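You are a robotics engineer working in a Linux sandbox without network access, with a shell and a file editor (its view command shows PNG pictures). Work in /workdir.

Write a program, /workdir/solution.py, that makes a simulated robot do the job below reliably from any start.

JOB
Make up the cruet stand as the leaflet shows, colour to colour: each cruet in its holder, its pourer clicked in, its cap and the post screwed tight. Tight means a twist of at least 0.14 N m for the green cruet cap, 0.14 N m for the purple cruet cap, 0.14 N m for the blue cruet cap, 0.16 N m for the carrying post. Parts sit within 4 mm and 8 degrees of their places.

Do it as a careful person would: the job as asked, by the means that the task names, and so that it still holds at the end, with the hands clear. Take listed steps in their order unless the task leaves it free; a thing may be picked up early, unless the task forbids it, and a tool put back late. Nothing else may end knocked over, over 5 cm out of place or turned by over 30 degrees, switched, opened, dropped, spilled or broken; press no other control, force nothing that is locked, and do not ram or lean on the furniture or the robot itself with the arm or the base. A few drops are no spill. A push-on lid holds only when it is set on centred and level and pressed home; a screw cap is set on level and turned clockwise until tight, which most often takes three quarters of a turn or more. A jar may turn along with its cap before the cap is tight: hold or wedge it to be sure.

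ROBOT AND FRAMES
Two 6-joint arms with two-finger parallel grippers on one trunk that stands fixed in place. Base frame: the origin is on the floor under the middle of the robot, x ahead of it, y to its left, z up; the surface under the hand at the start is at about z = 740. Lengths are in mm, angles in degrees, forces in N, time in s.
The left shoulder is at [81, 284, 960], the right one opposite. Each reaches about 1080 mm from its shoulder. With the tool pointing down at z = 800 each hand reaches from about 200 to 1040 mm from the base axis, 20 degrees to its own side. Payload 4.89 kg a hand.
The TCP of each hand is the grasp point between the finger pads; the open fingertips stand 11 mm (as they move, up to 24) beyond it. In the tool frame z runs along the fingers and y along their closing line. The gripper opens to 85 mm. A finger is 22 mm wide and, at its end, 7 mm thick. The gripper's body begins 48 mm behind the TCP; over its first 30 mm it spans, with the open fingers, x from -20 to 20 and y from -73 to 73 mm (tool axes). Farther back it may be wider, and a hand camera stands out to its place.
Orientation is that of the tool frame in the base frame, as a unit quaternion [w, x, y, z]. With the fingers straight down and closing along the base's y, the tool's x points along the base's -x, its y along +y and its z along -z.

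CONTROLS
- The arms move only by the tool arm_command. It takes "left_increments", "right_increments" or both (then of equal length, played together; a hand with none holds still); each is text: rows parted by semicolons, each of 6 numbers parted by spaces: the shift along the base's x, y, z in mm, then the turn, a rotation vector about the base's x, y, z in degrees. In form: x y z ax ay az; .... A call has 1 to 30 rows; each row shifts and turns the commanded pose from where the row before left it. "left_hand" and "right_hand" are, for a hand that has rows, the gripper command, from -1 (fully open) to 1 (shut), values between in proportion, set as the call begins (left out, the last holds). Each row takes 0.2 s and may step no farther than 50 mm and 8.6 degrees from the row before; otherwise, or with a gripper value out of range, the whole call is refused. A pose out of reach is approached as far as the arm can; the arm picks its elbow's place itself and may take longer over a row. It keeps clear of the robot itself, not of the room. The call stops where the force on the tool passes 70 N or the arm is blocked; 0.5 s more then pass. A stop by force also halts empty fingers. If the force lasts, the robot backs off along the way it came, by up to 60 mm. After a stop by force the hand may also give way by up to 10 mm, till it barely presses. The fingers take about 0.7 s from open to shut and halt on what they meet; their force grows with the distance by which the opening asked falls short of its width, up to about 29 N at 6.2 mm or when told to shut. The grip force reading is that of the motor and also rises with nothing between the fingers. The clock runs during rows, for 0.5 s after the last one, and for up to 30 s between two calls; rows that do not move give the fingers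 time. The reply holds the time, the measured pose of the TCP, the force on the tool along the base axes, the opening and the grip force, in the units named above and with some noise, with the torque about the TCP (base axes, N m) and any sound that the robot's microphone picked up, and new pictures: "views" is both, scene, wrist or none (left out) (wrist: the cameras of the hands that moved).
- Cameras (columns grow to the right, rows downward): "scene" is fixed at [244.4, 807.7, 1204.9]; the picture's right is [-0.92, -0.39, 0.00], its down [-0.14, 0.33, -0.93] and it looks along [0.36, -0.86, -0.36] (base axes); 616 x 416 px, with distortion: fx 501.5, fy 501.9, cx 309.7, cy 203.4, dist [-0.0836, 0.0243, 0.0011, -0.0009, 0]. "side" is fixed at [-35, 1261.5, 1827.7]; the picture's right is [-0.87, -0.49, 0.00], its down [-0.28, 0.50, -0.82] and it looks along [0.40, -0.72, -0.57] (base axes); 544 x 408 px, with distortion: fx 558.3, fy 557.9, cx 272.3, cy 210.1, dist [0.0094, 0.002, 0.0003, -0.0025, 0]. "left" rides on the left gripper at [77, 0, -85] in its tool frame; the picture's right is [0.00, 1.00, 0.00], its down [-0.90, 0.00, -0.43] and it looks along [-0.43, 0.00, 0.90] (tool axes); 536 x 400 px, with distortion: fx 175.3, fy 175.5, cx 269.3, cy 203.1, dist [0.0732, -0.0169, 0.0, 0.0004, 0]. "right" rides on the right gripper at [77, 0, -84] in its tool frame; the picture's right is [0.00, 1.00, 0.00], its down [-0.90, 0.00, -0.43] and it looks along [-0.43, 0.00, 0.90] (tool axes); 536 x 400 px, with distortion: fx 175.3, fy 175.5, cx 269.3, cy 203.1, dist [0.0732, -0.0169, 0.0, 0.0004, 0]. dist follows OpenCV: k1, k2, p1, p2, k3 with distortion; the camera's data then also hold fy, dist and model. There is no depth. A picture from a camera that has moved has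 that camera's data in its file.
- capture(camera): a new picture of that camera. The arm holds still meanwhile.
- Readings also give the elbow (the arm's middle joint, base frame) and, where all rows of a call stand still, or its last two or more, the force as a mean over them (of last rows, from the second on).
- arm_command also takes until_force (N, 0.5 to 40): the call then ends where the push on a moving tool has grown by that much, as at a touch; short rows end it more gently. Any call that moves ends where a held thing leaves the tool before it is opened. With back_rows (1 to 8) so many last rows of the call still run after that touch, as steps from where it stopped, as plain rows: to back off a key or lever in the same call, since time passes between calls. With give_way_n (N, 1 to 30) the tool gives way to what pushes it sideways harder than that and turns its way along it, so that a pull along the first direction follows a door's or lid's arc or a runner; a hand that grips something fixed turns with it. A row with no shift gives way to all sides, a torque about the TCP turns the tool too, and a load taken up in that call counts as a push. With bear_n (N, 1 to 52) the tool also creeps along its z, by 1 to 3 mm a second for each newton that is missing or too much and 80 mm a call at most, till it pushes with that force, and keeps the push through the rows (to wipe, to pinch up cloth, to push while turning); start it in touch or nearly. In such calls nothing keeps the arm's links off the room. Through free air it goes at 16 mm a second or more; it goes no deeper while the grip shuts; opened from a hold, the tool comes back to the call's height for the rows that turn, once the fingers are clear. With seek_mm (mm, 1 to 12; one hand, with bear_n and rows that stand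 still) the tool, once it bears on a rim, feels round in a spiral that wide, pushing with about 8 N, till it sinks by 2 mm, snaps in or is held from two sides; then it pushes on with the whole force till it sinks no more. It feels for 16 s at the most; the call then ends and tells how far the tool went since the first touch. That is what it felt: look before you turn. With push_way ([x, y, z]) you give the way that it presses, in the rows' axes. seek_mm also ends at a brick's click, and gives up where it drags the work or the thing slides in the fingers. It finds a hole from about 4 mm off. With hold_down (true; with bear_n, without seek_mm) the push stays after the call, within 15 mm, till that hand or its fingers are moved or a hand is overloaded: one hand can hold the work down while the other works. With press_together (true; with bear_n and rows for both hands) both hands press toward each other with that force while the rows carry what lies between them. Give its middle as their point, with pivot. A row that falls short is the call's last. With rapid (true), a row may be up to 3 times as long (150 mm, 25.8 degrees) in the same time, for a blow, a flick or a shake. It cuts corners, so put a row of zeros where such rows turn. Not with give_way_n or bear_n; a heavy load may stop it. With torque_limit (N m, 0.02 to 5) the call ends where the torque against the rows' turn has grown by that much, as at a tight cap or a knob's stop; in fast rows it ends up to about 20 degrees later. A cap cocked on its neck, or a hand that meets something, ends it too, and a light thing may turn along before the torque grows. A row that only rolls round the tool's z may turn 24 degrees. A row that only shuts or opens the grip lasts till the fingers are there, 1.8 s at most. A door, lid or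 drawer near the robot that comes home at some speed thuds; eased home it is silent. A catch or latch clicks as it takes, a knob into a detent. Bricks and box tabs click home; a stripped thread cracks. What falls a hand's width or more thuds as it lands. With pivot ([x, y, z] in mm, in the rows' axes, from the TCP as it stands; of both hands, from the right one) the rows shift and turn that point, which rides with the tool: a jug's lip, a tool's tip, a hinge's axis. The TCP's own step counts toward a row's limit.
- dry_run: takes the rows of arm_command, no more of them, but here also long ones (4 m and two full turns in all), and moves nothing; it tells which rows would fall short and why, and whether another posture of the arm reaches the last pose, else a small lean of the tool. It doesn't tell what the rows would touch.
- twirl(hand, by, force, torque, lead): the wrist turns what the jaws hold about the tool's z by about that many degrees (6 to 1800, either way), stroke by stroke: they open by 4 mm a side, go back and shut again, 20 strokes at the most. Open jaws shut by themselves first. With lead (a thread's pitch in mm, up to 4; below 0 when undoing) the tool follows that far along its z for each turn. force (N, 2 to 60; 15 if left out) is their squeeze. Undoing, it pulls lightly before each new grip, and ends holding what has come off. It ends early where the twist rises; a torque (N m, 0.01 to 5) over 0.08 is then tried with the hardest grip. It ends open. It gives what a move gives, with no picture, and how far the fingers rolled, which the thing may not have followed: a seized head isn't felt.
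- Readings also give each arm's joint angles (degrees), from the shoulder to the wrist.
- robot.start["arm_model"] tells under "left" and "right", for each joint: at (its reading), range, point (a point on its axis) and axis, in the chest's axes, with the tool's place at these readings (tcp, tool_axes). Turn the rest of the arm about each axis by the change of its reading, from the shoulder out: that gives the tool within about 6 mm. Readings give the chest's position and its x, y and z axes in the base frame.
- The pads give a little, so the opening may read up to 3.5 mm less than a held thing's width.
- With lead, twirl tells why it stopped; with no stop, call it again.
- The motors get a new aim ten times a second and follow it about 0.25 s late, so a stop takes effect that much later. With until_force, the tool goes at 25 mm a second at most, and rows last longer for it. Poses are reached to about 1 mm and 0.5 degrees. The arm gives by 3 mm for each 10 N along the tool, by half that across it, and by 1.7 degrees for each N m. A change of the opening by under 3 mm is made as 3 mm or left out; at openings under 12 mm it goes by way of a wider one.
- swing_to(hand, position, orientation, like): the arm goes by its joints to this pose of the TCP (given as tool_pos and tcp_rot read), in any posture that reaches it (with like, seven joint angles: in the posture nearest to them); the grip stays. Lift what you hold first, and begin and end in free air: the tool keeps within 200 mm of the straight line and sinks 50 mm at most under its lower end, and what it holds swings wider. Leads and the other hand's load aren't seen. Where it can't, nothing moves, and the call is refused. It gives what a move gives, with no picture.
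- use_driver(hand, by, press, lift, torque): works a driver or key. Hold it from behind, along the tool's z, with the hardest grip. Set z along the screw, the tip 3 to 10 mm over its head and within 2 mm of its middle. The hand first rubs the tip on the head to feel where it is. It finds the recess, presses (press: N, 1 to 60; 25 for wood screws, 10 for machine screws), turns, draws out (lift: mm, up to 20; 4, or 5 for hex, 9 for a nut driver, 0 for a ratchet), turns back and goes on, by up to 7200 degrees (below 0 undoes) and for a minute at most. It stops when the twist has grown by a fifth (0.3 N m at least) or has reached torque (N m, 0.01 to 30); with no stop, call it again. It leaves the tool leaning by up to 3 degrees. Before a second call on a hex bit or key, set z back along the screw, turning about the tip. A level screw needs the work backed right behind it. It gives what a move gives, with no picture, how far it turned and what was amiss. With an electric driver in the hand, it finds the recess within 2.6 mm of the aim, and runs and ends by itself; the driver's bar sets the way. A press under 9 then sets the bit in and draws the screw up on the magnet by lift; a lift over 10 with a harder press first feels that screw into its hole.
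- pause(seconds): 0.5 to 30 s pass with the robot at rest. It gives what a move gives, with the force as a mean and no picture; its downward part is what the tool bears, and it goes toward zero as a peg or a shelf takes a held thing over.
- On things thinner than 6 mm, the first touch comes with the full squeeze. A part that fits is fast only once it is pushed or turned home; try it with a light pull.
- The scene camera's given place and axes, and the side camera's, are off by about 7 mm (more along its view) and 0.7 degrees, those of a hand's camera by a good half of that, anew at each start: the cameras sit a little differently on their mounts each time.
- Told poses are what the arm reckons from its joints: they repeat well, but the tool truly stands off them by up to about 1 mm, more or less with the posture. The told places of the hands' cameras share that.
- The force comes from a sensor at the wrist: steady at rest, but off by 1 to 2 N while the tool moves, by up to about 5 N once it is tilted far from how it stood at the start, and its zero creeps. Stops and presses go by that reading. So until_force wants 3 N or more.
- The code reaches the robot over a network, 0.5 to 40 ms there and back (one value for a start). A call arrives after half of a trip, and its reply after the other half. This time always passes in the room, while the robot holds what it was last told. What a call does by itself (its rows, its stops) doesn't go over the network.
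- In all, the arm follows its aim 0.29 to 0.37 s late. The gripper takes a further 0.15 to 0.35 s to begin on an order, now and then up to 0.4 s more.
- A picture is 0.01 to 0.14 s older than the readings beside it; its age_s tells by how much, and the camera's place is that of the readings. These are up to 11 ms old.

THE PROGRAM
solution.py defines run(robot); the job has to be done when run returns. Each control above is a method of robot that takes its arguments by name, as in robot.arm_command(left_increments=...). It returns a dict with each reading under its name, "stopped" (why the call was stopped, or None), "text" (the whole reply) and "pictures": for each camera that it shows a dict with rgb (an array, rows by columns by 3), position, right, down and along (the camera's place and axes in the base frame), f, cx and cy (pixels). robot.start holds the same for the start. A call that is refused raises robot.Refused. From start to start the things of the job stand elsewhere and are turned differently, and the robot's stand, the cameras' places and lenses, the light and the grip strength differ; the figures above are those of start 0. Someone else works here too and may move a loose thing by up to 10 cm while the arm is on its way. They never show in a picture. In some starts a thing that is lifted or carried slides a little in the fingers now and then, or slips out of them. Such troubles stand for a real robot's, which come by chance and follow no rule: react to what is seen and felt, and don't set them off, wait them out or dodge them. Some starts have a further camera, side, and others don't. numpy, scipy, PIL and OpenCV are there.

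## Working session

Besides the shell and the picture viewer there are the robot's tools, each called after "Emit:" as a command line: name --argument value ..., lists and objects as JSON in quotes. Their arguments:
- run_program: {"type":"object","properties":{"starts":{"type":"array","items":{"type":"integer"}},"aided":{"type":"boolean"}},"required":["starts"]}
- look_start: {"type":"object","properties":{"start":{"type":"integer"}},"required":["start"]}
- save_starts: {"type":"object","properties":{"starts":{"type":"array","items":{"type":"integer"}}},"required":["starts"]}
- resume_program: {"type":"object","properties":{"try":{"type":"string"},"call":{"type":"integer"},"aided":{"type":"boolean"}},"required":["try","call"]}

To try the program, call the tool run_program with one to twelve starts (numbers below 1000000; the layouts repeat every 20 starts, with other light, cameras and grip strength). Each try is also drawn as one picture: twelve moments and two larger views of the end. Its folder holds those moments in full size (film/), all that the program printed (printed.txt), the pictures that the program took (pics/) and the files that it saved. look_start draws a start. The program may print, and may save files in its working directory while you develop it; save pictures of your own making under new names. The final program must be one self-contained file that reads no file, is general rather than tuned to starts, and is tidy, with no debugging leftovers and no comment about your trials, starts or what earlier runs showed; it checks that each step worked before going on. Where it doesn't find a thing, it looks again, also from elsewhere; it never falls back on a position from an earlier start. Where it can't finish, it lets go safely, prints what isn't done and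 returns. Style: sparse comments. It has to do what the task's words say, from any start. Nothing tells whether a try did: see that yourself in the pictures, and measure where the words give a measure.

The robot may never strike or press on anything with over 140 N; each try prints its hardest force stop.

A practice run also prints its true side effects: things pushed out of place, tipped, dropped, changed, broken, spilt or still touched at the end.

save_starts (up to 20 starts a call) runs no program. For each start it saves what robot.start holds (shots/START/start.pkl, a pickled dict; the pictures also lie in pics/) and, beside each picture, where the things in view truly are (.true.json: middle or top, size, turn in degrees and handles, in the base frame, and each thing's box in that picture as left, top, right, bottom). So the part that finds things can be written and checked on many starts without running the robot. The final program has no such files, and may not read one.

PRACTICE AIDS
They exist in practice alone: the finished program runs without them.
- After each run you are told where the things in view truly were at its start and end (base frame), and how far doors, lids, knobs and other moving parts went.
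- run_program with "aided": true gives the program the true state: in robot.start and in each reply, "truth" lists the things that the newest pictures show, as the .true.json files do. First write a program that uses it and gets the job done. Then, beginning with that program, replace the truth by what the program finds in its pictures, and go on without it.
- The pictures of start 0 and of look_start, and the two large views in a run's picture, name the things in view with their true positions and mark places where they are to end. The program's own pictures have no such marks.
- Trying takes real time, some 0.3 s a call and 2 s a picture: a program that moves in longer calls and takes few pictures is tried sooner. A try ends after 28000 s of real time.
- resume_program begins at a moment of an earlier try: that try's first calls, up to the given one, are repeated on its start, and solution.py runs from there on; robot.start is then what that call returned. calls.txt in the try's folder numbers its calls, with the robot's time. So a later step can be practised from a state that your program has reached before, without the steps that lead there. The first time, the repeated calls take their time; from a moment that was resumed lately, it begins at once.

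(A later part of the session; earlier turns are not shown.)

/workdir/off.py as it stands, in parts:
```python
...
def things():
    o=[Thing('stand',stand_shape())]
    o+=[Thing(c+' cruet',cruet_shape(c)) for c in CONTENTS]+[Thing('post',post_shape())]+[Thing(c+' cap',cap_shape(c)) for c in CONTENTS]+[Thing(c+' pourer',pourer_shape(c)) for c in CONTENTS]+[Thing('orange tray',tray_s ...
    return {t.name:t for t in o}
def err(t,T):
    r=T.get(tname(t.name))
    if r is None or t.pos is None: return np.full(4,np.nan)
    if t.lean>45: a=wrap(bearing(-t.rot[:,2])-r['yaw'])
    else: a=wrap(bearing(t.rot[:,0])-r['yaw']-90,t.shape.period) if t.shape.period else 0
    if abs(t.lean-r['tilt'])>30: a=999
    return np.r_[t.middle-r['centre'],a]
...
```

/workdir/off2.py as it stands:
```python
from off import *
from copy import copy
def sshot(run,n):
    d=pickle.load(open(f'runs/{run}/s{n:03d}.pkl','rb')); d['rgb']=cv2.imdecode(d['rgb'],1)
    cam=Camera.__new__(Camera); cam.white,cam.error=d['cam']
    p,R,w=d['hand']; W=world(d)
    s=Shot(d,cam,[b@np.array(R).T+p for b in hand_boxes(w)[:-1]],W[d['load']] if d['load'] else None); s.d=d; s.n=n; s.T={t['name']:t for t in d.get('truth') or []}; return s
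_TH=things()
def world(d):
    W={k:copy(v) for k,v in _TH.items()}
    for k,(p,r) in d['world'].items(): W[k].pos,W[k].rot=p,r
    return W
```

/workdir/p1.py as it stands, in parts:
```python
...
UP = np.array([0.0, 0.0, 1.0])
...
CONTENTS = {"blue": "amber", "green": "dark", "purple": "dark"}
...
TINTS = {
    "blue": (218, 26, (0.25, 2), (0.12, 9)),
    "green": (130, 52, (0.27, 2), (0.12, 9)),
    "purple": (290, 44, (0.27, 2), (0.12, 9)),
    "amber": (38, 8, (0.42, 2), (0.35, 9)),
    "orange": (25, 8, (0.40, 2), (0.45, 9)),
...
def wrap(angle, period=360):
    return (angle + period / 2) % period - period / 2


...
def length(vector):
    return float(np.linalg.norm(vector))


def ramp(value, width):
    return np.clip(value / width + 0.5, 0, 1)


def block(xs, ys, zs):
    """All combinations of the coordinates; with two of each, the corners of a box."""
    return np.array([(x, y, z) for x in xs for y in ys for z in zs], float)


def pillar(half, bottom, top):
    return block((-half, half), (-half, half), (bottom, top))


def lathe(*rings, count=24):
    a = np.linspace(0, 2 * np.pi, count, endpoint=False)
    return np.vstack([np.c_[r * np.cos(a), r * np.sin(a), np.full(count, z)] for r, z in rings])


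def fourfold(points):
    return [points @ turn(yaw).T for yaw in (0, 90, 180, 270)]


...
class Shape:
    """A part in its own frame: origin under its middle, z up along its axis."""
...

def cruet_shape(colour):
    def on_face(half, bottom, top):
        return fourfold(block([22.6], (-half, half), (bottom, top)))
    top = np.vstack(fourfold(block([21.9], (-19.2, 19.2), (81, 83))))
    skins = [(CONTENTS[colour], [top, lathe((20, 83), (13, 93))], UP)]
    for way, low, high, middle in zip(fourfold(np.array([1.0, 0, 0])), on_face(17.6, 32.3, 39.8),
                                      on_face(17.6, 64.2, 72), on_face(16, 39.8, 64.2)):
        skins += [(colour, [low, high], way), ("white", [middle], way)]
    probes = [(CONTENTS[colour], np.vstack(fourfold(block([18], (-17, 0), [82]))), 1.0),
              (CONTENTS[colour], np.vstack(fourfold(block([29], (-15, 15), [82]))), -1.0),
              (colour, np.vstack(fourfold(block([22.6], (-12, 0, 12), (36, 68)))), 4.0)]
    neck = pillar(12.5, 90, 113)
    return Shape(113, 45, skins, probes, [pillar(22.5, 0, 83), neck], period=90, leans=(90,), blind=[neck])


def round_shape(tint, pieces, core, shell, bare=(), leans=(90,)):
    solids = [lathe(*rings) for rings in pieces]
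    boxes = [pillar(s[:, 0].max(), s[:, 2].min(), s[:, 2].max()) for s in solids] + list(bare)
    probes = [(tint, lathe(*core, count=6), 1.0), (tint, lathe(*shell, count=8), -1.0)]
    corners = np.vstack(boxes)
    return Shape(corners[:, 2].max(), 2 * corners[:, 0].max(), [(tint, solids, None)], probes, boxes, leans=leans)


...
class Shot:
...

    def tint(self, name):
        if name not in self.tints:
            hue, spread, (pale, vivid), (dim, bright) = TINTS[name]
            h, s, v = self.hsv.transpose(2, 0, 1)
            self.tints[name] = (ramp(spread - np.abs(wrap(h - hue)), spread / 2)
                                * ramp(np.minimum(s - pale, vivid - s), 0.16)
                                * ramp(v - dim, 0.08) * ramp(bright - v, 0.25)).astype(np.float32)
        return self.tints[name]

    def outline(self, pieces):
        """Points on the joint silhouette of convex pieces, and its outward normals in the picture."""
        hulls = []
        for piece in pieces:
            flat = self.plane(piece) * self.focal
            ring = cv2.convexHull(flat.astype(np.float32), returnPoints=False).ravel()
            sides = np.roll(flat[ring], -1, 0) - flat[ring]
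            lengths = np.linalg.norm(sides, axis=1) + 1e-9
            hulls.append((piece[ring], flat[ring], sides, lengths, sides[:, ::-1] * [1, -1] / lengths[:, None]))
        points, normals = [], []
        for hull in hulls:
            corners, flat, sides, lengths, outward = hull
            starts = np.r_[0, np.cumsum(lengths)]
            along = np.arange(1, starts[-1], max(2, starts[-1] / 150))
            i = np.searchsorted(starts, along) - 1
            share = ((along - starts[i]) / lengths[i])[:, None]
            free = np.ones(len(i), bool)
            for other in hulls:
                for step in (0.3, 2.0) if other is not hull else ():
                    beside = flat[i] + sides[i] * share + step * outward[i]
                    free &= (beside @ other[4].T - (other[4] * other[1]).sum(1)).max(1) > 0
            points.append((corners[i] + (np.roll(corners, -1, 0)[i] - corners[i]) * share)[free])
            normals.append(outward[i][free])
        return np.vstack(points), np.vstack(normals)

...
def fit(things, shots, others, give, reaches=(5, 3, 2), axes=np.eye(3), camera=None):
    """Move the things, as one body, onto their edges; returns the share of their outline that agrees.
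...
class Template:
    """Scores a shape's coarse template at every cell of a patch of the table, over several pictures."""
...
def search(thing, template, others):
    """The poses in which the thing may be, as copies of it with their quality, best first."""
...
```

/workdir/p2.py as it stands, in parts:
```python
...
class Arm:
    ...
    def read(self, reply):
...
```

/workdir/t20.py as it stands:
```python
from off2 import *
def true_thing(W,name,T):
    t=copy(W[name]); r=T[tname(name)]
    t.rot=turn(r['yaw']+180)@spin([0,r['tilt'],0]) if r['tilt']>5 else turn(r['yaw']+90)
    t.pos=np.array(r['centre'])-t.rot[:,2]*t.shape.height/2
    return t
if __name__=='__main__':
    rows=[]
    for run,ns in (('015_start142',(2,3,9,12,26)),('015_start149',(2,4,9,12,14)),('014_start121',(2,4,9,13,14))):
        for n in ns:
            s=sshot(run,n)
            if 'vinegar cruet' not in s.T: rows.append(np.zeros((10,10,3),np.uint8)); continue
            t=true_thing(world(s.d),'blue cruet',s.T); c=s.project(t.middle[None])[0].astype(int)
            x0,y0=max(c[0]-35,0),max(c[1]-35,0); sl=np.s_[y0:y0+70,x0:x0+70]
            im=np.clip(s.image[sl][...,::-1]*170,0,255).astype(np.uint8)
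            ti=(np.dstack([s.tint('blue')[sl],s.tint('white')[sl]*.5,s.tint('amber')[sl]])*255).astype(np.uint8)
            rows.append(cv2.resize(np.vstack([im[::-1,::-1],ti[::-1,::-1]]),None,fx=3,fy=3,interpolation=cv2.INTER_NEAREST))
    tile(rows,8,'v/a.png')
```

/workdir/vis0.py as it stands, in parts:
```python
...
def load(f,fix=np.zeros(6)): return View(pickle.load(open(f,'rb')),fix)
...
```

View /workdir/v/a.png

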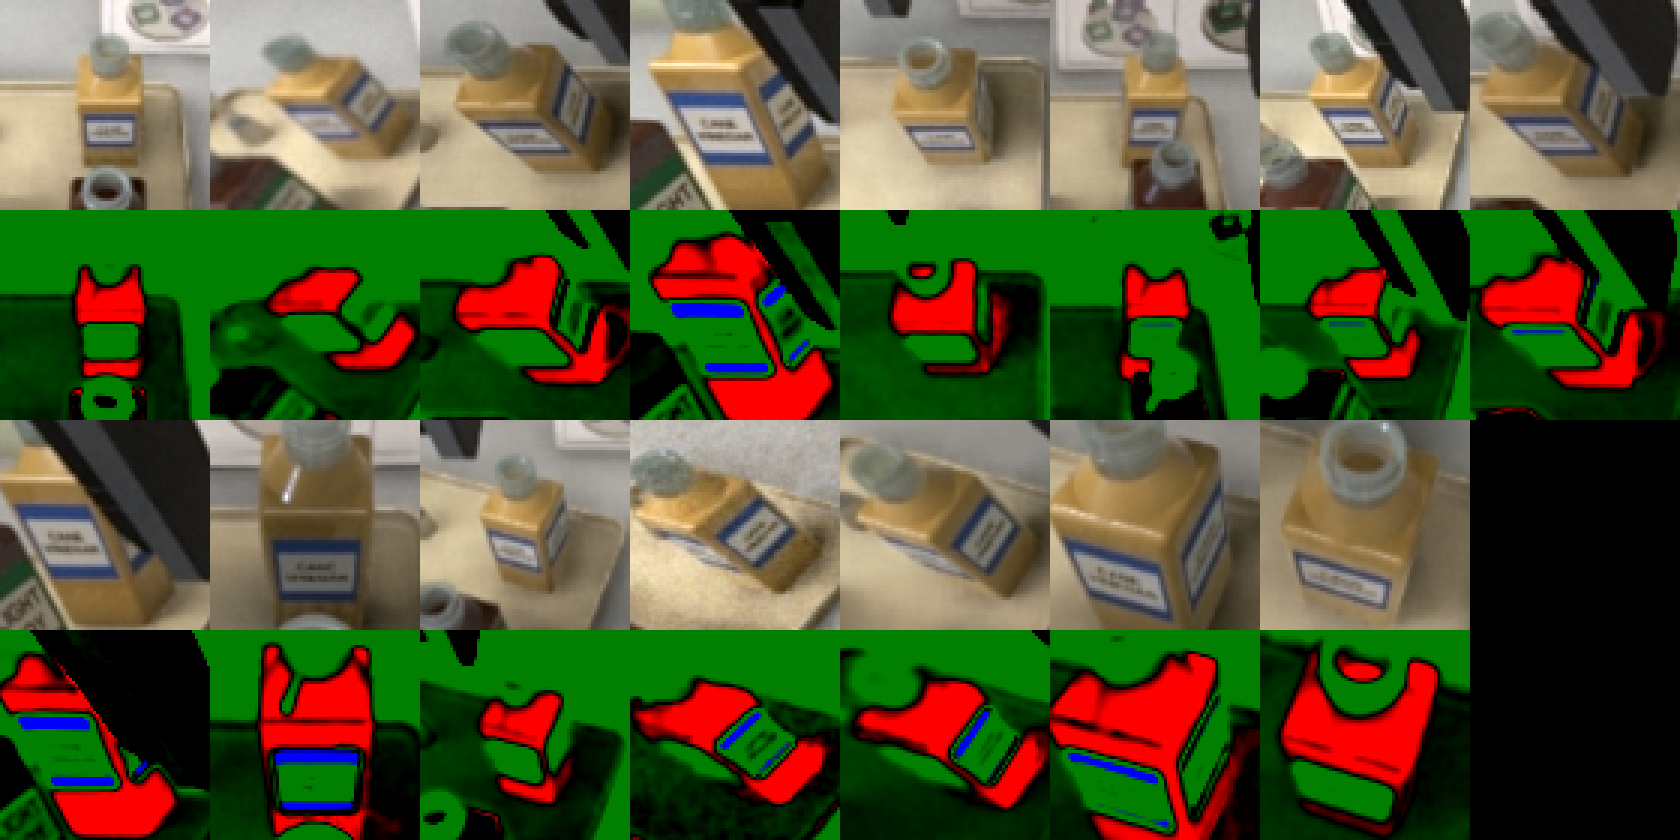

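```bash
cd /workdir && cp p1.py p1_015.py && cp p2.py p2_015.py && python - <<'E'
s=open('p1.py').read()
old=s[s.index("def cruet_shape(colour):"):s.index("def round_shape")]
new='''def cruet_shape(colour):
    def on_faces(half, bottom, top):
        return fourfold(block([22.6], (-half, half), (bottom, top)))
    contents, top = CONTENTS[colour], np.vstack(fourfold(block([21.9], (-19.2, 19.2), (81, 83))))
    skins = [(contents, [top, lathe((20, 83), (13, 93))], UP)]
    probes = [(contents, np.vstack(fourfold(block([18], (-17, 0), [82]))), 1.0),
              (contents, np.vstack(fourfold(block([29], (-15, 15), [82]))), -1.0)]
    for way, low, high, middle in zip(fourfold(np.array([1.0, 0, 0])), on_faces(17.6, 32.3, 39.8),
                                      on_faces(17.6, 64.2, 72), on_faces(16, 39.8, 64.2)):
        if contents == "dark":
            skins += [(colour, [low, high], way), ("white", [middle], way)]
        else:  # against amber the label's thin bands blur to grey
            skins += [(colour + " white", [np.vstack([low, high])], way)]
    if contents == "dark":
        probes += [(colour, np.vstack(fourfold(block([22.6], (-12, 0, 12), (36, 68)))), 4.0)]
    neck = pillar(12.5, 90, 113)
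    return Shape(113, 45, skins, probes, [pillar(22.5, 0, 83), neck], period=90, leans=(90,), blind=[neck])


'''
s=s.replace(old,new)
old=s[s.index("    def tint(self, name):"):s.index("    def outline(self")]
new='''    def tint(self, names):
        """How much each pixel shows one of the named tints."""
        if names not in self.tints:
            h, s, v = self.hsv.transpose(2, 0, 1)
            shares = [ramp(spread - np.abs(wrap(h - hue)), spread / 2) * ramp(np.minimum(s - pale, vivid - s), 0.16)
                      * ramp(v - dim, 0.08) * ramp(bright - v, 0.25)
                      for hue, spread, (pale, vivid), (dim, bright) in map(TINTS.get, names.split())]
            self.tints[names] = np.minimum(sum(shares), 1).astype(np.float32)
        return self.tints[names]

'''
s=s.replace(old,new)
open('p1.py','w').write(s)
E
cat > t21.py <<'E'
from off2 import *
from t20 import true_thing
import sys,re
runs=sorted(r.split('/')[1] for r in glob.glob('runs/01[1245]_start*'))
runs=runs[int(sys.argv[1])::2]
for run in runs:
    S=[sshot(run,n) for n in range(1,13)]
    T={}
    for s in S: T.update(s.T)
    # final camera errors
    cams={}
    for n in (13,14,15,16,17,18,19,20):
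        pass
    line=run
    for tag,idx in (('4',[0,1,2,3]),('8',[0,1,2,3,4,7,8,11])):
        shots=[S[i] for i in idx]
        if tag=='8':
            last={}
            for n in range(13,60):
                d=pickle.load(open(f'runs/{run}/s{n:03d}.pkl','rb')); last[d['side']]=d['cam'][1]
                if len(last)==2: break
            for s in shots:
                if s.d['side'] in last: s.camera.error=last[s.d['side']]
        tp=Template(shots,(620,0),(340,600),4); W=things(); line+=' |'+tag
        for name in ['stand','blue cruet','green cruet','purple cruet','post']:
            f=search(W[name],tp,[t for t in W.values() if t.pos is not None and t is not W[name]])
            if f:
                e=length(err(f[0][1],T)[:2]); alt=[x[0] for x in f if length(x[1].middle-f[0][1].middle)>20]
                line+=' %s %.2f/%.2f%s'%(name[:2],f[0][0],alt[0] if alt else 0,'' if e<12 else '(!%d)'%e)
                if f[0][0]>0.35: W[name].pos,W[name].rot=f[0][1].pos,f[0][1].rot
            else: line+=' %s none'%name[:2]
    print(line,flush=True)
E
export OMP_NUM_THREADS=1; (timeout 560 python t21.py 0 > v/t21_0.txt 2>&1 & timeout 560 python t21.py 1 > v/t21_1.txt 2>&1; wait); cat v/t21_0.txt v/t21_1.txt
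```

```text
011_start63 |4 st 0.65/0.07 bl 0.62/0.21 gr 0.51/0.15 pu 0.13/0.10(!638) po 0.88/0.08 |8 st 0.73/0.08 bl 0.53/0.18 gr 0.61/0.13 pu 0.48/0.12 po 0.87/0.09
011_start66 |4 st 0.65/0.08 bl 0.55/0.26 gr 0.58/0.16 pu 0.39/0.12 po 0.83/0.13 |8 st 0.75/0.08 bl 0.46/0.18 gr 0.34/0.14 pu 0.53/0.10 po 0.84/0.13
011_start73 |4 st 0.40/0.05 bl 0.46/0.27 gr 0.45/0.13 pu 0.26/0.16 po 0.66/0.27 |8 st 0.79/0.08 bl 0.53/0.16 gr 0.70/0.20 pu 0.64/0.14 po 0.91/0.21
012_start100 |4 st 0.44/0.06 bl 0.37/0.17 gr 0.18/0.13(!147) pu 0.14/0.14(!400) po 0.81/0.19 |8 st 0.81/0.08 bl 0.51/0.15 gr 0.72/0.25 pu 0.55/0.20 po 0.81/0.08
012_start107 |4 st 0.44/0.03 bl 0.48/0.21 gr 0.47/0.10 pu 0.42/0.19 po 0.71/0.17 |8 st 0.85/0.08 bl 0.58/0.16 gr 0.67/0.14 pu 0.49/0.13 po 0.91/0.22
012_start110 |4 st 0.47/0.07 bl 0.56/0.21 gr 0.31/0.28 pu 0.34/0.16 po 0.51/0.41 |8 st 0.79/0.07 bl 0.57/0.15 gr 0.74/0.17 pu 0.54/0.13 po 0.93/0.18
012_start112 |4 st 0.55/0.02 bl 0.55/0.24 gr 0.54/0.13 pu 0.09/0.08(!668) po 0.95/0.15 |8 st 0.75/0.07 bl 0.46/0.17 gr 0.62/0.18 pu 0.37/0.10 po 0.92/0.15
012_start83 |4 st 0.67/0.07 bl 0.61/0.13 gr 0.62/0.26 pu 0.23/0.15(!342) po 0.87/0.16 |8 st 0.79/0.08 bl 0.54/0.14 gr 0.63/0.13 pu 0.42/0.14 po 0.86/0.07
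012_start85 |4 st 0.42/0.05 bl 0.60/0.17 gr 0.37/0.18 pu 0.34/0.18 po 0.89/0.46 |8 st 0.69/0.07 bl 0.50/0.18 gr 0.45/0.12 pu 0.51/0.11 po 0.96/0.11
014_start115 |4 st 0.74/0.03 bl 0.61/0.19 gr 0.58/0.17 pu 0.24/0.15(!354) po 0.93/0.26 |8 st 0.81/0.08 bl 0.61/0.14 gr 0.68/0.15 pu 0.53/0.15 po 0.91/0.12
014_start117 |4 st 0.66/0.08 bl 0.56/0.23 gr 0.58/0.16 pu 0.39/0.15 po 0.94/0.13 |8 st 0.74/0.07 bl 0.56/0.16 gr 0.70/0.18 pu 0.47/0.17 po 0.97/0.15
014_start119 |4 st 0.55/0.08 bl 0.63/0.27 gr 0.67/0.23 pu 0.49/0.11 po 0.76/0.31 |8 st 0.76/0.09 bl 0.50/0.16 gr 0.53/0.19 pu 0.45/0.19 po 0.92/0.18
014_start123 |4 st 0.53/0.06 bl 0.55/0.11 gr 0.52/0.13 pu 0.22/0.10(!346) po 0.93/0.13 |8 st 0.79/0.08 bl 0.53/0.18 gr 0.60/0.14 pu 0.44/0.11 po 0.92/0.10
014_start127 |4 st 0.41/0.03 bl 0.58/0.16 gr 0.47/0.12 pu 0.43/0.19 po 0.69/0.15 |8 st 0.78/0.07 bl 0.58/0.13 gr 0.70/0.12 pu 0.49/0.18 po 0.95/0.12
014_start129 |4 st 0.50/0.05 bl 0.56/0.13 gr 0.46/0.14 pu 0.45/0.22 po 0.71/0.25 |8 st 0.77/0.05 bl 0.55/0.21 gr 0.68/0.14 pu 0.70/0.15 po 0.77/0.19
015_start140 |4 st 0.64/0.07 bl 0.60/0.21 gr 0.53/0.23 pu 0.15/0.13(!614) po 0.84/0.37 |8 st 0.78/0.08 bl 0.48/0.14 gr 0.68/0.21 pu 0.53/0.15 po 0.96/0.07
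015_start142 |4 st 0.49/0.03 bl 0.62/0.26 gr 0.32/0.13 pu 0.34/0.14 po 0.80/0.31 |8 st 0.78/0.04 bl 0.65/0.20 gr 0.64/0.14 pu 0.56/0.13 po 0.94/0.20
015_start147 |4 st 0.55/0.03 bl 0.58/0.24 gr 0.49/0.12 pu 0.42/0.12 po 0.72/0.29 |8 st 0.81/0.07 bl 0.54/0.15 gr 0.68/0.12 pu 0.53/0.13 po 0.93/0.08
015_start152 |4 st 0.44/0.03 bl 0.44/0.14 gr 0.45/0.22 pu 0.19/0.18(!327) po 0.91/0.12 |8 st 0.69/0.04 bl 0.45/0.14 gr 0.47/0.25 pu 0.40/0.11 po 0.92/0.20
015_start156 |4 st 0.46/0.05 bl 0.53/0.23 gr 0.17/0.13(!487) pu 0.43/0.15 po 0.78/0.45 |8 st 0.80/0.06 bl 0.58/0.27 gr 0.42/0.11 pu 0.52/0.17 po 0.71/0.66
011_start64 |4 st 0.61/0.12 bl 0.52/0.30 gr 0.61/0.23 pu 0.49/0.19 po 0.84/0.10 |8 st 0.76/0.08 bl 0.53/0.18 gr 0.75/0.23 pu 0.67/0.14 po 0.96/0.13
011_start69 |4 st 0.81/0.08 bl 0.62/0.31 gr 0.58/0.15 pu 0.54/0.16 po 0.85/0.26 |8 st 0.77/0.05 bl 0.61/0.20 gr 0.71/0.16 pu 0.70/0.19 po 0.87/0.12
011_start81 |4 st 0.53/0.07 bl 0.54/0.19 gr 0.50/0.16 pu 0.20/0.14 po 0.92/0.31 |8 st 0.84/0.07 bl 0.66/0.26 gr 0.67/0.26 pu 0.46/0.15 po 0.97/0.27
012_start102 |4 st 0.39/0.05 bl 0.68/0.33 gr 0.55/0.16 pu 0.53/0.11 po 0.87/0.34 |8 st 0.81/0.06 bl 0.60/0.18 gr 0.68/0.14 pu 0.70/0.15 po 0.87/0.35
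012_start108 |4 st 0.67/0.10 bl 0.58/0.24 gr 0.60/0.19 pu 0.64/0.13 po 0.87/0.36 |8 st 0.80/0.09 bl 0.52/0.17 gr 0.64/0.26 pu 0.58/0.19 po 0.62/0.00
012_start111 |4 st 0.70/0.08 bl 0.59/0.31 gr 0.43/0.26 pu 0.41/0.19 po 0.81/0.26 |8 st 0.76/0.10 bl 0.49/0.20 gr 0.50/0.18 pu 0.41/0.21 po 0.00/0.00
012_start114 |4 st 0.66/0.08 bl 0.52/0.34 gr 0.55/0.14 pu 0.53/0.16 po 0.83/0.18 |8 st 0.78/0.06 bl 0.50/0.18 gr 0.57/0.15 pu 0.65/0.18 po 0.56/0.13
012_start84 |4 st 0.46/0.07 bl 0.53/0.23 gr 0.30/0.21 pu 0.33/0.13 po 0.73/0.40 |8 st 0.69/0.06 bl 0.47/0.15 gr 0.42/0.23 pu 0.54/0.33 po 0.66/0.00
012_start93 |4 st 0.48/0.04 bl 0.58/0.15 gr 0.54/0.18 pu 0.45/0.28 po 0.71/0.12 |8 st 0.80/0.09 bl 0.44/0.21 gr 0.51/0.17 pu 0.56/0.18 po 0.59/0.13
014_start116 |4 st 0.51/0.09 bl 0.54/0.25 gr 0.54/0.20 pu 0.40/0.13 po 0.67/0.41 |8 st 0.84/0.07 bl 0.60/0.16 gr 0.53/0.12 pu 0.72/0.22 po 0.87/0.62
014_start118 |4 st 0.63/0.07 bl 0.52/0.30 gr 0.47/0.26 pu 0.24/0.14(!369) po 0.65/0.11 |8 st 0.82/0.09 bl 0.55/0.18 gr 0.73/0.26 pu 0.53/0.21 po 0.88/0.07
014_start121 |4 st 0.54/0.05 bl 0.59/0.32 gr 0.47/0.13 pu 0.25/0.16(!391) po 0.94/0.33 |8 st 0.85/0.08 bl 0.63/0.17 gr 0.68/0.24 pu 0.47/0.16 po 0.95/0.11
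014_start126 |4 st 0.66/0.07 bl 0.61/0.27 gr 0.54/0.14 pu 0.26/0.13(!400) po 0.88/0.14 |8 st 0.77/0.07 bl 0.26/0.23 gr 0.43/0.21 pu 0.46/0.25 po 0.84/0.14
014_start128 |4 st 0.51/0.09 bl 0.58/0.27 gr 0.23/0.20 pu 0.22/0.18 po 0.62/0.34(!13) |8 st 0.76/0.09 bl 0.55/0.19 gr 0.72/0.24 pu 0.59/0.17 po 0.94/0.00
014_start130 |4 st 0.42/0.06 bl 0.54/0.27 gr 0.43/0.23 pu 0.46/0.12 po 0.77/0.35 |8 st 0.77/0.07 bl 0.52/0.16 gr 0.66/0.18 pu 0.59/0.20 po 0.73/0.33
015_start141 |4 st 0.65/0.07 bl 0.63/0.13 gr 0.66/0.17 pu 0.41/0.28 po 0.91/0.25 |8 st 0.85/0.08 bl 0.65/0.21 gr 0.70/0.25 pu 0.56/0.14 po 0.97/0.29
015_start144 |4 st 0.65/0.11 bl 0.58/0.15 gr 0.46/0.14 pu 0.33/0.17 po 0.88/0.13 |8 st 0.71/0.06 bl 0.49/0.21 gr 0.58/0.22 pu 0.68/0.13 po 0.83/0.23
015_start149 |4 st 0.54/0.06 bl 0.63/0.29 gr 0.47/0.10 pu 0.47/0.14 po 0.77/0.34 |8 st 0.75/0.05 bl 0.58/0.20 gr 0.72/0.13 pu 0.75/0.14 po 0.91/0.18
015_start153 |4 st 0.56/0.06 bl 0.58/0.17 gr 0.43/0.17 pu 0.41/0.14 po 0.74/0.47 |8 st 0.80/0.08 bl 0.53/0.18 gr 0.44/0.17 pu 0.50/0.13 po 0.68/0.14
015_start158 |4 st 0.56/0.07 bl 0.52/0.12 gr 0.44/0.24 pu 0.51/0.24 po 0.87/0.12 |8 st 0.76/0.08 bl 0.52/0.20 gr 0.65/0.22 pu 0.53/0.18 po 0.93/0.12
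```

```bash
cd /workdir && grep -h "blue cruet" runs/014_start121/log.txt | head -40; cat > t22.py <<'E'
from off2 import *
import sys,re,p1_015
runs=sorted(r.split('/')[1] for r in glob.glob('runs/01[1245]_start*'))[int(sys.argv[1])::2]
old=p1_015.cruet_shape('blue')
for run in runs:
    out=run
    for l in open(f'runs/{run}/log.txt'):
        m=re.search(r'(search|fit|fit-held) blue cruet (\[[\d, ]+\]) q ([\d.]+)',l)
        if not m: continue
        ns=eval(m.group(2))
        if len(ns)>3: continue
        if 'MOUNT' in l: break
        shots=[sshot(run,n) for n in ns]; W=world(shots[-1].d); t=W['blue cruet']; T={}
        for s in shots: T.update(s.T)
        if t.pos is None: continue
        oth=[o for o in W.values() if o is not t and o.pos is not None and o.name!=shots[-1].d['load']]
        if m.group(1)=='search':
            f=search(t,Template(shots,t.middle,(150,150),2.5),oth)
            alt=[x[0] for x in f if length(x[1].middle-f[0][1].middle)>8 or x[1].lean>45]
            out+=' S %s>%.2f/%.2f %s'%(m.group(3),f[0][0],max(alt+[0]),err(f[0][1],T).round(1))
        elif m.group(1)=='fit-held':
            s=copy(shots[0]); s.load=[]; g=copy(t); q=fit([g],[s],[],(1,1,2,0,0,0),(3,2),axes=np.array(s.d['hand'][1]))
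            out+=' H %s>%.2f'%(m.group(3),q)
        else:
            g=copy(t); q=fit([g],shots,oth,(2,2,0,0,0,1),(3,2)); out+=' f %s>%.2f'%(m.group(3),q)
        if len(out)>330: break
    print(out,flush=True)
E
export OMP_NUM_THREADS=1; (timeout 560 python t22.py 0 > v/t21_0.txt 2>&1 & timeout 560 python t22.py 1 > v/t21_1.txt 2>&1; wait); cat v/t21_0.txt v/t21_1.txt | cut -c1-230
```

```text
  20.5     search blue cruet [1, 2, 3, 4] q 0.42 alt 0.09 err [-4.5 -2.4  4.6] tilt 0/0 cpu 0.8
  76.6     search blue cruet [1, 2, 3, 4, 5, 8, 9, 12] q 0.69 alt 0.17 err [-1.4  0.6  0.6] tilt 0/0 cpu 0.9
  76.6 MOUNT blue cruet call 39
  87.5     search blue cruet [13, 14] q 0.56 alt 0.10 err [-1.9  0.4  1.5] tilt 0/0 cpu 0.3
  90.4       fit blue cruet [15] q 0.77 moved [-2.6  1.1  0. ] rot [0.  0.  0.3] err [-4.4  1.6  1.5] tilt 0/0
  94.4       fit blue cruet [16] q 0.73 moved [1.  0.1 0. ] rot [ 0.   0.  -0.2] err [-0.9  0.5  1.5] tilt 0/0
  94.4       fit blue cruet [13, 14, 16] q 0.64 moved [0.8 0.2 0.3] rot [0. 0. 0.] err [-1.1  0.6  1.8] tilt 0/0
  96.5       fit-held blue cruet [17] q 0.77 moved [-0.   0.4 -0.1] rot [0. 0. 0.] err [-1.1  0.5  1.9] tilt 0/0
  96.5   took blue cruet left yaw -17 tilt 0 w 45.2 load [-1.1 -0.  77.6] call 52
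 101.4       fit-held blue cruet [18] q 0.79 moved [-0.  -0.  -0.2] rot [0. 0. 0.] err [-1.7  0.7  2.2] tilt 0/0
 101.4       fit-held blue cruet [18] q 0.79 moved [-0.   0.  -0.2] rot [0. 0. 0.] err [-1.7  0.7  2.2] tilt 0/0
 101.4       fit-held blue cruet [18] q 0.80 moved [-0.1  0.   0.1] rot [0. 0. 0.] err [-1.5  0.7  1.9] tilt 0/0
 113.1       fit blue cruet [19, 20] q 0.83 moved [-0.2  0.   0.7] rot [ 0.  0. -0.] err [-2.1  0.3  0. ] tilt 0/0
011_start63 S 0.74>0.78/0.27 [-2.1  0.4  0.2 -0.2] f 0.86>0.86 f 0.71>0.59 f 0.72>0.67 H 0.71>0.71 H 0.75>0.72 f 0.82>0.76
011_start66 S 0.76>0.74/0.29 [-1.8  0.1  1.1 -0.1] f 0.71>0.77 f 0.69>0.58 f 0.71>0.64 H 0.75>0.69 f 0.78>0.66
011_start73 S 0.77>0.72/0.22 [-1.7 -0.1 -0.2 -0.6] f 0.85>0.85 f 0.66>0.43 f 0.71>0.57 H 0.73>0.77 H 0.79>0.73 H 0.74>0.76 S 0.77>0.77/0.23 [-1.6 -0.2 -0.3  0.7] f 0.87>0.87 f 0.74>0.62 f 0.75>0.66 H 0.76>0.74 H 0.76>0.75 f 0.82>0
012_start100 S 0.75>0.71/0.25 [-1.7  0.3  0.8  0.1] f 0.63>0.63 f 0.69>0.64 f 0.73>0.66 H 0.72>0.67 H 0.76>0.69 H 0.76>0.69 H 0.76>0.69 f 0.77>0.69
012_start107 S 0.70>0.73/0.21 [-1.7 -0.6 -0.3 -0.3] f 0.53>0.77 f 0.70>0.54 f 0.66>0.62 H 0.78>0.64 H 0.80>0.71 H 0.80>0.71 H 0.80>0.71 f 0.80>0.71
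012_start110 S 0.81>0.73/0.32 [-2.  -1.2  1.3 -0.8] f 0.75>0.75 f 0.70>0.58 f 0.72>0.64 H 0.73>0.64 H 0.74>0.68 H 0.75>0.68 H 0.75>0.68 f 0.79>0.69
012_start112 S 0.80>0.78/0.28 [-3.   0.6  2.2 -0. ] f 0.75>0.75 f 0.59>0.51 f 0.70>0.64 H 0.69>0.64 H 0.74>0.70 H 0.73>0.70 H 0.75>0.70 f 0.79>0.59
012_start83 S 0.75>0.77/0.27 [-0.4 -1.1  0.2 -1.1] f 0.71>0.83 f 0.66>0.52 f 0.68>0.64 H 0.73>0.62 H 0.79>0.75 H 0.79>0.75 H 0.80>0.75 f 0.85>0.76
012_start85 S 0.73>0.75/0.28 [-1.5 -1.3  1.   0.4] f 0.77>0.77 f 0.67>0.58 f 0.67>0.61 H 0.75>0.67 H 0.77>0.68 H 0.77>0.68 H 0.77>0.68 f 0.86>0.73
014_start115 S 0.76>0.69/0.21 [-1.5  1.   1.2  0.4] f 0.58>0.58 f 0.63>0.53 f 0.62>0.58 H 0.71>0.65 H 0.70>0.65 H 0.70>0.65 H 0.72>0.65 f 0.81>0.70
014_start117 S 0.81>0.78/0.23 [-2.  -1.   1.5  0.1] f 0.90>0.90 f 0.70>0.52 f 0.73>0.63 H 0.79>0.65 H 0.79>0.76 H 0.79>0.76 H 0.82>0.76 H 0.77>0.75 H 0.77>0.75 H 0.79>0.75 f 0.83>0.72
014_start119 f 0.82>0.75 f 0.86>0.81 S 0.81>0.79/0.24 [-1.3 -0.7 -0.2 -0.1] f 0.78>0.78 f 0.70>0.61 f 0.75>0.69 H 0.78>0.67 H 0.81>0.82 H 0.81>0.82 H 0.82>0.82 f 0.85>0.74
014_start123 S 0.82>0.80/0.25 [-1.7 -0.9  1.7 -0.3] f 0.88>0.88 f 0.69>0.54 f 0.71>0.64 H 0.76>0.67 H 0.82>0.72 H 0.82>0.72 H 0.81>0.72 f 0.80>0.73
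014_start127 S 0.79>0.71/0.25 [-1.2 -0.   0.8  0.5] f 0.66>0.66 f 0.68>0.56 f 0.62>0.54 H 0.72>0.64 H 0.74>0.67 H 0.74>0.67 H 0.74>0.67 f 0.81>0.62
014_start129 f 0.86>0.79 f 0.79>0.72 S 0.79>0.74/0.26 [ 0.2  0.8  0.5 -0.3] f 0.68>0.68 f 0.71>0.63 f 0.70>0.66 H 0.69>0.65 H 0.81>0.76 H 0.81>0.76 H 0.82>0.76 f 0.84>0.65
015_start140 f 0.63>0.70 f 0.77>0.70 f 0.37>0.61 S 0.79>0.76/0.26 [-1.4 -1.   1.6  0.1] f 0.89>0.89 f 0.68>0.58 f 0.69>0.63 H 0.74>0.67
015_start142
015_start147 f 0.86>0.73 f 0.83>0.63 f 0.33>0.60 S 0.82>0.77/0.22 [ 0.1 -0.5  0.9 -0.6] f 0.89>0.89 f 0.68>0.55 f 0.70>0.63 H 0.75>0.66
015_start152 S 0.73>0.67/0.21 [-0.7  0.6  1.3 -0.8] f 0.71>0.71 f 0.67>0.58 f 0.66>0.63 H 0.71>0.64 S 0.80>0.73/0.31 [ 0.1  0.1  1.1 -0.6] f 0.76>0.76 f 0.80>0.65 f 0.76>0.67 H 0.83>0.70 H 0.74>0.70 H 0.74>0.70 H 0.75>0.70 f 0.80>
015_start156 f 0.84>0.74 S 0.76>0.72/0.26 [-1.7  0.4  1.7 -0.3] f 0.75>0.75 f 0.63>0.59 f 0.69>0.64 H 0.65>0.64 S 0.77>0.68/0.27 [-0.9  0.4  1.  -0.5] f 0.76>0.76 f 0.76>0.59 f 0.75>0.63 H 0.83>0.68 H 0.80>0.70 H 0.80>0.70 H 0.80>
011_start64 S 0.79>0.69/0.25 [-0.2 -0.1  1.6 -0.6] f 0.76>0.76 f 0.69>0.62 f 0.71>0.64 H 0.73>0.67 f 0.81>0.64
011_start69 f 0.89>0.82 f 0.82>0.72 S 0.79>0.76/0.21 [-0.5  0.6  0.5  0.2] f 0.67>0.67 f 0.67>0.61 f 0.74>0.69 H 0.75>0.75 f 0.76>0.59
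011_start81 S 0.51>0.62/0.23 [ 0.  -1.2  0.3  0.8] f 0.79>0.79 f 0.70>0.60 f 0.64>0.63 H 0.72>0.64 H 0.71>0.68 f 0.78>0.56
012_start102 f 0.79>0.74 f 0.88>0.77 S 0.83>0.82/0.26 [-0.5 -0.2  0.   0.1] f 0.81>0.81 f 0.68>0.59 f 0.74>0.69 H 0.73>0.66 H 0.88>0.80 H 0.88>0.80 H 0.88>0.80 f 0.82>0.67
012_start108 S 0.81>0.71/0.20 [-2.2  0.4  1.4 -0.4] f 0.72>0.72 f 0.68>0.59 f 0.72>0.67 H 0.76>0.66 H 0.80>0.69 H 0.80>0.69 H 0.80>0.69 f 0.79>0.72
012_start111 S 0.79>0.75/0.24 [-1.6  0.8 -0.7  1.5] f 0.77>0.77 f 0.70>0.55 f 0.72>0.63 H 0.75>0.63 H 0.73>0.70 H 0.73>0.70 H 0.75>0.70 f 0.83>0.67
012_start114 f 0.88>0.77 f 0.82>0.69 S 0.75>0.69/0.24 [ 0.5  0.2  1.7 -0.1] f 0.79>0.79 f 0.71>0.61 f 0.73>0.67 H 0.75>0.68 H 0.81>0.71 H 0.81>0.71 H 0.81>0.71 f 0.83>0.70
012_start84 S 0.66>0.75/0.25 [-1.4  0.1  2.9 -1.8] f 0.86>0.86 f 0.60>0.62 f 0.59>0.66 H 0.71>0.65 H 0.76>0.71 H 0.76>0.71 H 0.75>0.71 f 0.83>0.65
012_start93 S 0.74>0.64/0.23 [-1.3  0.4  2.5  0.1] f 0.77>0.77 f 0.70>0.45 f 0.64>0.57 H 0.79>0.54 H 0.81>0.71 H 0.81>0.71 H 0.82>0.71 f 0.78>0.69
014_start116 f 0.88>0.74 f 0.85>0.73 S 0.85>0.84/0.26 [-2.3  1.4  1.4  0.4] f 0.81>0.81 f 0.67>0.55 f 0.71>0.66 H 0.74>0.67 H 0.84>0.74 H 0.84>0.74 H 0.83>0.74 f 0.71>0.50
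014_start118 S 0.81>0.76/0.24 [-1.3  0.8  0.3  0.7] f 0.91>0.91 f 0.70>0.57 f 0.73>0.67 H 0.78>0.66 H 0.83>0.72 H 0.83>0.72 H 0.81>0.72 f 0.83>0.72
014_start121 S 0.56>0.60/0.25 [-2.2  0.6  1.5 -0. ] f 0.77>0.77 f 0.73>0.62 f 0.64>0.61 H 0.77>0.67 H 0.79>0.69 H 0.79>0.69 H 0.80>0.69 f 0.83>0.63
014_start126 S 0.68>0.61/0.24 [-3.   0.2  1.9 -1.2] f 0.69>0.69 f 0.63>0.55 f 0.67>0.63 H 0.71>0.64 H 0.63>0.66 H 0.64>0.66 H 0.73>0.66 f 0.76>0.65
014_start128 S 0.75>0.72/0.23 [-3.   0.4  0.2 -0.7] f 0.75>0.83 S 0.75>0.70/0.22 [-3.   0.4  0.6 -0.1] f 0.79>0.82 f 0.69>0.46 f 0.70>0.58 H 0.78>0.53 H 0.80>0.69 H 0.80>0.69 H 0.78>0.69 f 0.77>0.75
014_start130 S 0.73>0.70/0.24 [-3.1  0.1  1.4 -1. ] f 0.84>0.84 f 0.60>0.45 f 0.64>0.52 H 0.71>0.62 H 0.73>0.69 H 0.73>0.69 H 0.73>0.69 f 0.80>0.72
015_start141 S 0.70>0.66/0.22 [-0.1 -0.2  0.   0.7] f 0.77>0.77 f 0.70>0.52 f 0.71>0.58 H 0.79>0.62 H 0.73>0.70 H 0.73>0.70 H 0.76>0.70 f 0.80>0.75
015_start144 S 0.68>0.69/0.26 [-1.4 -0.   2.7 -1.7] f 0.65>0.65 f 0.65>0.57 f 0.64>0.60 H 0.73>0.61 S 0.85>0.81/0.27 [-1.   0.1  2.4 -0.6] f 0.82>0.82 f 0.74>0.60 f 0.75>0.68 H 0.79>0.70 H 0.77>0.69 H 0.77>0.69 H 0.77>0.69 f 0.82>
015_start149 S 0.78>0.70/0.22 [-1.7 -1.9  0.9 -0.5] f 0.88>0.88 f 0.64>0.52 f 0.70>0.61 H 0.73>0.64 H 0.79>0.74 H 0.79>0.74 H 0.80>0.74 f 0.77>0.68
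015_start153 f 0.73>0.63 f 0.81>0.72 f 0.45>0.57 S 0.71>0.70/0.26 [-1.5  1.1  0.6  0.1] f 0.72>0.72 f 0.62>0.49 f 0.57>0.48 H 0.73>0.65
015_start158 S 0.76>0.65/0.25 [-3.1 -1.   0.6 -1.3] f 0.61>0.61 f 0.69>0.60 f 0.68>0.64 H 0.72>0.67 H 0.78>0.67 H 0.78>0.67 H 0.77>0.67 f 0.84>0.64
```

```bash
cd /workdir && python - <<'E'
s=open('p1.py').read()
old=s[s.index('        if contents == "dark":\n            skins'):s.index('    if contents == "dark":\n        probes')]
new='''        skins += [(bands, [low, high], way), ("white", [middle], way)]
'''
s=s.replace(old,new)
s=s.replace('''    for way, low, high, middle in zip(''','''    bands = colour if contents == "dark" else colour + " white"  # against amber, thin bands blur to grey
    for way, low, high, middle in zip(''')
s=s.replace('''        skins += [(bands, [low, high], way), ("white", [middle], way)]
''','''        skins += [(bands, [low, high] if contents == "dark" else [np.vstack([low, high])], way), ("white", [middle], way)]
''')
open('p1.py','w').write(s)
E
sed -i "s/for name in \['stand','blue cruet','green cruet','purple cruet','post'\]/for name in ['stand','blue cruet']/" t21.py
export OMP_NUM_THREADS=1; (timeout 560 python t22.py 0 > v/t21_0.txt 2>&1 & (timeout 280 python t21.py 1; timeout 280 python t21.py 0) > v/t21_1.txt 2>&1; wait); cat v/t21_0.txt | cut -c1-170; cat v/t21_1.txt | awk '{print $1,$6,$11}' | tr '\n' ';'
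```

```text
011_start63 S 0.74>0.75/0.21 [-1.6  0.5  0.1 -0.5] f 0.86>0.86 f 0.71>0.68 f 0.72>0.71 H 0.71>0.79 H 0.75>0.80 f 0.82>0.77
011_start66 S 0.76>0.72/0.28 [-1.5  0.1  1.1 -0.5] f 0.71>0.68 f 0.69>0.66 f 0.71>0.68 H 0.75>0.79 f 0.78>0.68
011_start73 S 0.77>0.74/0.20 [-1.4 -0.1 -0.3  0.3] f 0.85>0.85 f 0.66>0.59 f 0.71>0.65 H 0.73>0.84 H 0.79>0.81 H 0.74>0.82 S 0.77>0.74/0.19 [-1.6 -0.2 -0.4  0.8] f 0.87>0
012_start100 S 0.75>0.71/0.21 [-1.8  0.3  1.   0. ] f 0.63>0.63 f 0.69>0.68 f 0.73>0.69 H 0.72>0.71 H 0.76>0.76 H 0.76>0.76 H 0.76>0.76 f 0.77>0.75
012_start107 S 0.70>0.68/0.25 [-1.6 -0.6 -0.3  0.1] f 0.53>0.67 f 0.70>0.65 f 0.66>0.65 H 0.78>0.73 H 0.80>0.79 H 0.80>0.79 H 0.80>0.79 f 0.80>0.68
012_start110 S 0.81>0.76/0.31 [-1.9 -1.2  1.5 -0.4] f 0.75>0.75 f 0.70>0.67 f 0.72>0.69 H 0.73>0.71 H 0.74>0.77 H 0.75>0.77 H 0.75>0.77 f 0.79>0.74
012_start112 S 0.80>0.79/0.33 [-3.2  0.6  2.7  0.1] f 0.75>0.75 f 0.59>0.57 f 0.70>0.67 H 0.69>0.67 H 0.74>0.70 H 0.73>0.70 H 0.75>0.70 f 0.79>0.65
012_start83 S 0.75>0.74/0.18 [-0.4 -1.1  0.3 -0.7] f 0.71>0.73 f 0.66>0.62 f 0.68>0.68 H 0.73>0.70 H 0.79>0.81 H 0.79>0.81 H 0.80>0.81 f 0.85>0.78
012_start85 S 0.73>0.76/0.28 [-1.5 -1.3  1.3  0.8] f 0.77>0.77 f 0.67>0.65 f 0.67>0.64 H 0.75>0.71 H 0.77>0.76 H 0.77>0.76 H 0.77>0.76 f 0.86>0.74
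014_start115 S 0.76>0.71/0.19 [-1.5  1.   1.5  0.2] f 0.58>0.58 f 0.63>0.61 f 0.62>0.62 H 0.71>0.69 H 0.70>0.70 H 0.70>0.70 H 0.72>0.70 f 0.81>0.70
014_start117 S 0.81>0.78/0.28 [-2.1 -1.   1.5  0. ] f 0.90>0.90 f 0.70>0.64 f 0.73>0.68 H 0.79>0.76 H 0.79>0.82 H 0.79>0.82 H 0.82>0.82 H 0.77>0.82 H 0.77>0.82 H 0.79>0.8
014_start119 f 0.82>0.78 f 0.86>0.81 S 0.81>0.79/0.26 [-1.2 -0.7 -0.1 -0.2] f 0.78>0.78 f 0.70>0.67 f 0.75>0.73 H 0.78>0.75 H 0.81>0.87 H 0.81>0.87 H 0.82>0.87 f 0.85>0.7
014_start123 S 0.82>0.80/0.20 [-1.7 -0.9  1.9 -0.4] f 0.88>0.88 f 0.69>0.66 f 0.71>0.69 H 0.76>0.74 H 0.82>0.82 H 0.82>0.82 H 0.81>0.82 f 0.80>0.74
014_start127 S 0.79>0.75/0.20 [-1.   0.   1.   0.4] f 0.66>0.66 f 0.68>0.64 f 0.62>0.59 H 0.72>0.69 H 0.74>0.74 H 0.74>0.74 H 0.74>0.74 f 0.81>0.69
014_start129 f 0.86>0.83 f 0.79>0.72 S 0.79>0.76/0.21 [ 0.2  0.8  0.7 -0.1] f 0.68>0.68 f 0.71>0.69 f 0.70>0.68 H 0.69>0.68 H 0.81>0.81 H 0.81>0.81 H 0.82>0.81 f 0.84>0.6
015_start140 f 0.63>0.69 f 0.77>0.72 f 0.37>0.58 S 0.79>0.75/0.26 [-1.5 -1.   1.7  0.1] f 0.89>0.89 f 0.68>0.65 f 0.69>0.67 H 0.74>0.72
015_start142
015_start147 f 0.86>0.78 f 0.83>0.72 f 0.33>0.56 S 0.82>0.76/0.26 [ 0.1 -0.5  1.  -0.2] f 0.89>0.89 f 0.68>0.64 f 0.70>0.68 H 0.75>0.71
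015_start152 S 0.73>0.72/0.31 [-0.7  0.4  1.9  0.2] f 0.71>0.71 f 0.67>0.64 f 0.66>0.64 H 0.71>0.68 S 0.80>0.73/0.26 [ 0.2  0.   1.  -0.4] f 0.76>0.76 f 0.80>0.72 f 0.76>
015_start156 f 0.84>0.76 S 0.76>0.74/0.36 [-1.9  0.3  2.3 -0.3] f 0.75>0.75 f 0.63>0.63 f 0.69>0.68 H 0.65>0.68 S 0.77>0.70/0.31 [-1.   0.3  1.3 -0.3] f 0.76>0.76 f 0.76>
011_start64 0.55/0.32 0.60/0.16;011_start69 0.60/0.29 0.63/0.25;011_start81 0.58/0.21 0.70/0.33;012_start102 0.65/0.31 0.64/0.21;012_start108 0.58/0.20 0.58/0.14;012_start111 0.58/0.26 0.53/0.19;012_start114 0.54/0.33 0.56/0.19;012_start84 0.51/0.19 0.50/0.15;012_start93 0.54/0.12 0.54/0.18;014_start116 0.51/0.23 0.63/0.22;014_start118 0.62/0.29 0.62/0.19;014_start121 0.65/0.28 0.69/0.23;014_start126 0.64/0.25 0.49/0.22;014_start128 0.56/0.27 0.60/0.17;014_start130 0.57/0.23 0.58/0.17;015_start141 0.66/0.14 0.70/0.20;015_start144 0.59/0.10 0.56/0.17;015_start149 0.60/0.29 0.61/0.22;015_start153 0.52/0.12 0.61/0.18;015_start158 0.59/0.15 0.60/0.17;011_start63 0.57/0.20 0.57/0.18;011_start66 0.58/0.26 0.54/0.20;011_start73 0.46/0.28 0.59/0.19;012_start100 0.34/0.23 0.55/0.14;012_start107 0.43/0.19 0.61/0.19;012_start110 0.54/0.18 0.64/0.19;012_start112 0.54/0.20 0.54/0.13;012_start83 0.60/0.11 0.57/0.16;012_start85 0.57/0.14 0.51/0.19;014_start115 0.60/0.16 0.63/0.16;014_start117 0.57/0.29 0.59/0.15;014_start119 0.65/0.32 0.56/0.23;014_start123 0.58/0.11 0.56/0.16;014_start127 0.53/0.16 0.62/0.15;014_start129 0.53/0.10 0.56/0.23;015_start140 0.60/0.25 0.52/0.16;015_start142 0.60/0.31 0.63/0.24;015_start147 0.56/0.24 0.58/0.17;015_start152 0.41/0.12 0.51/0.14;015_start156 0.54/0.19 0.60/0.28;
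```

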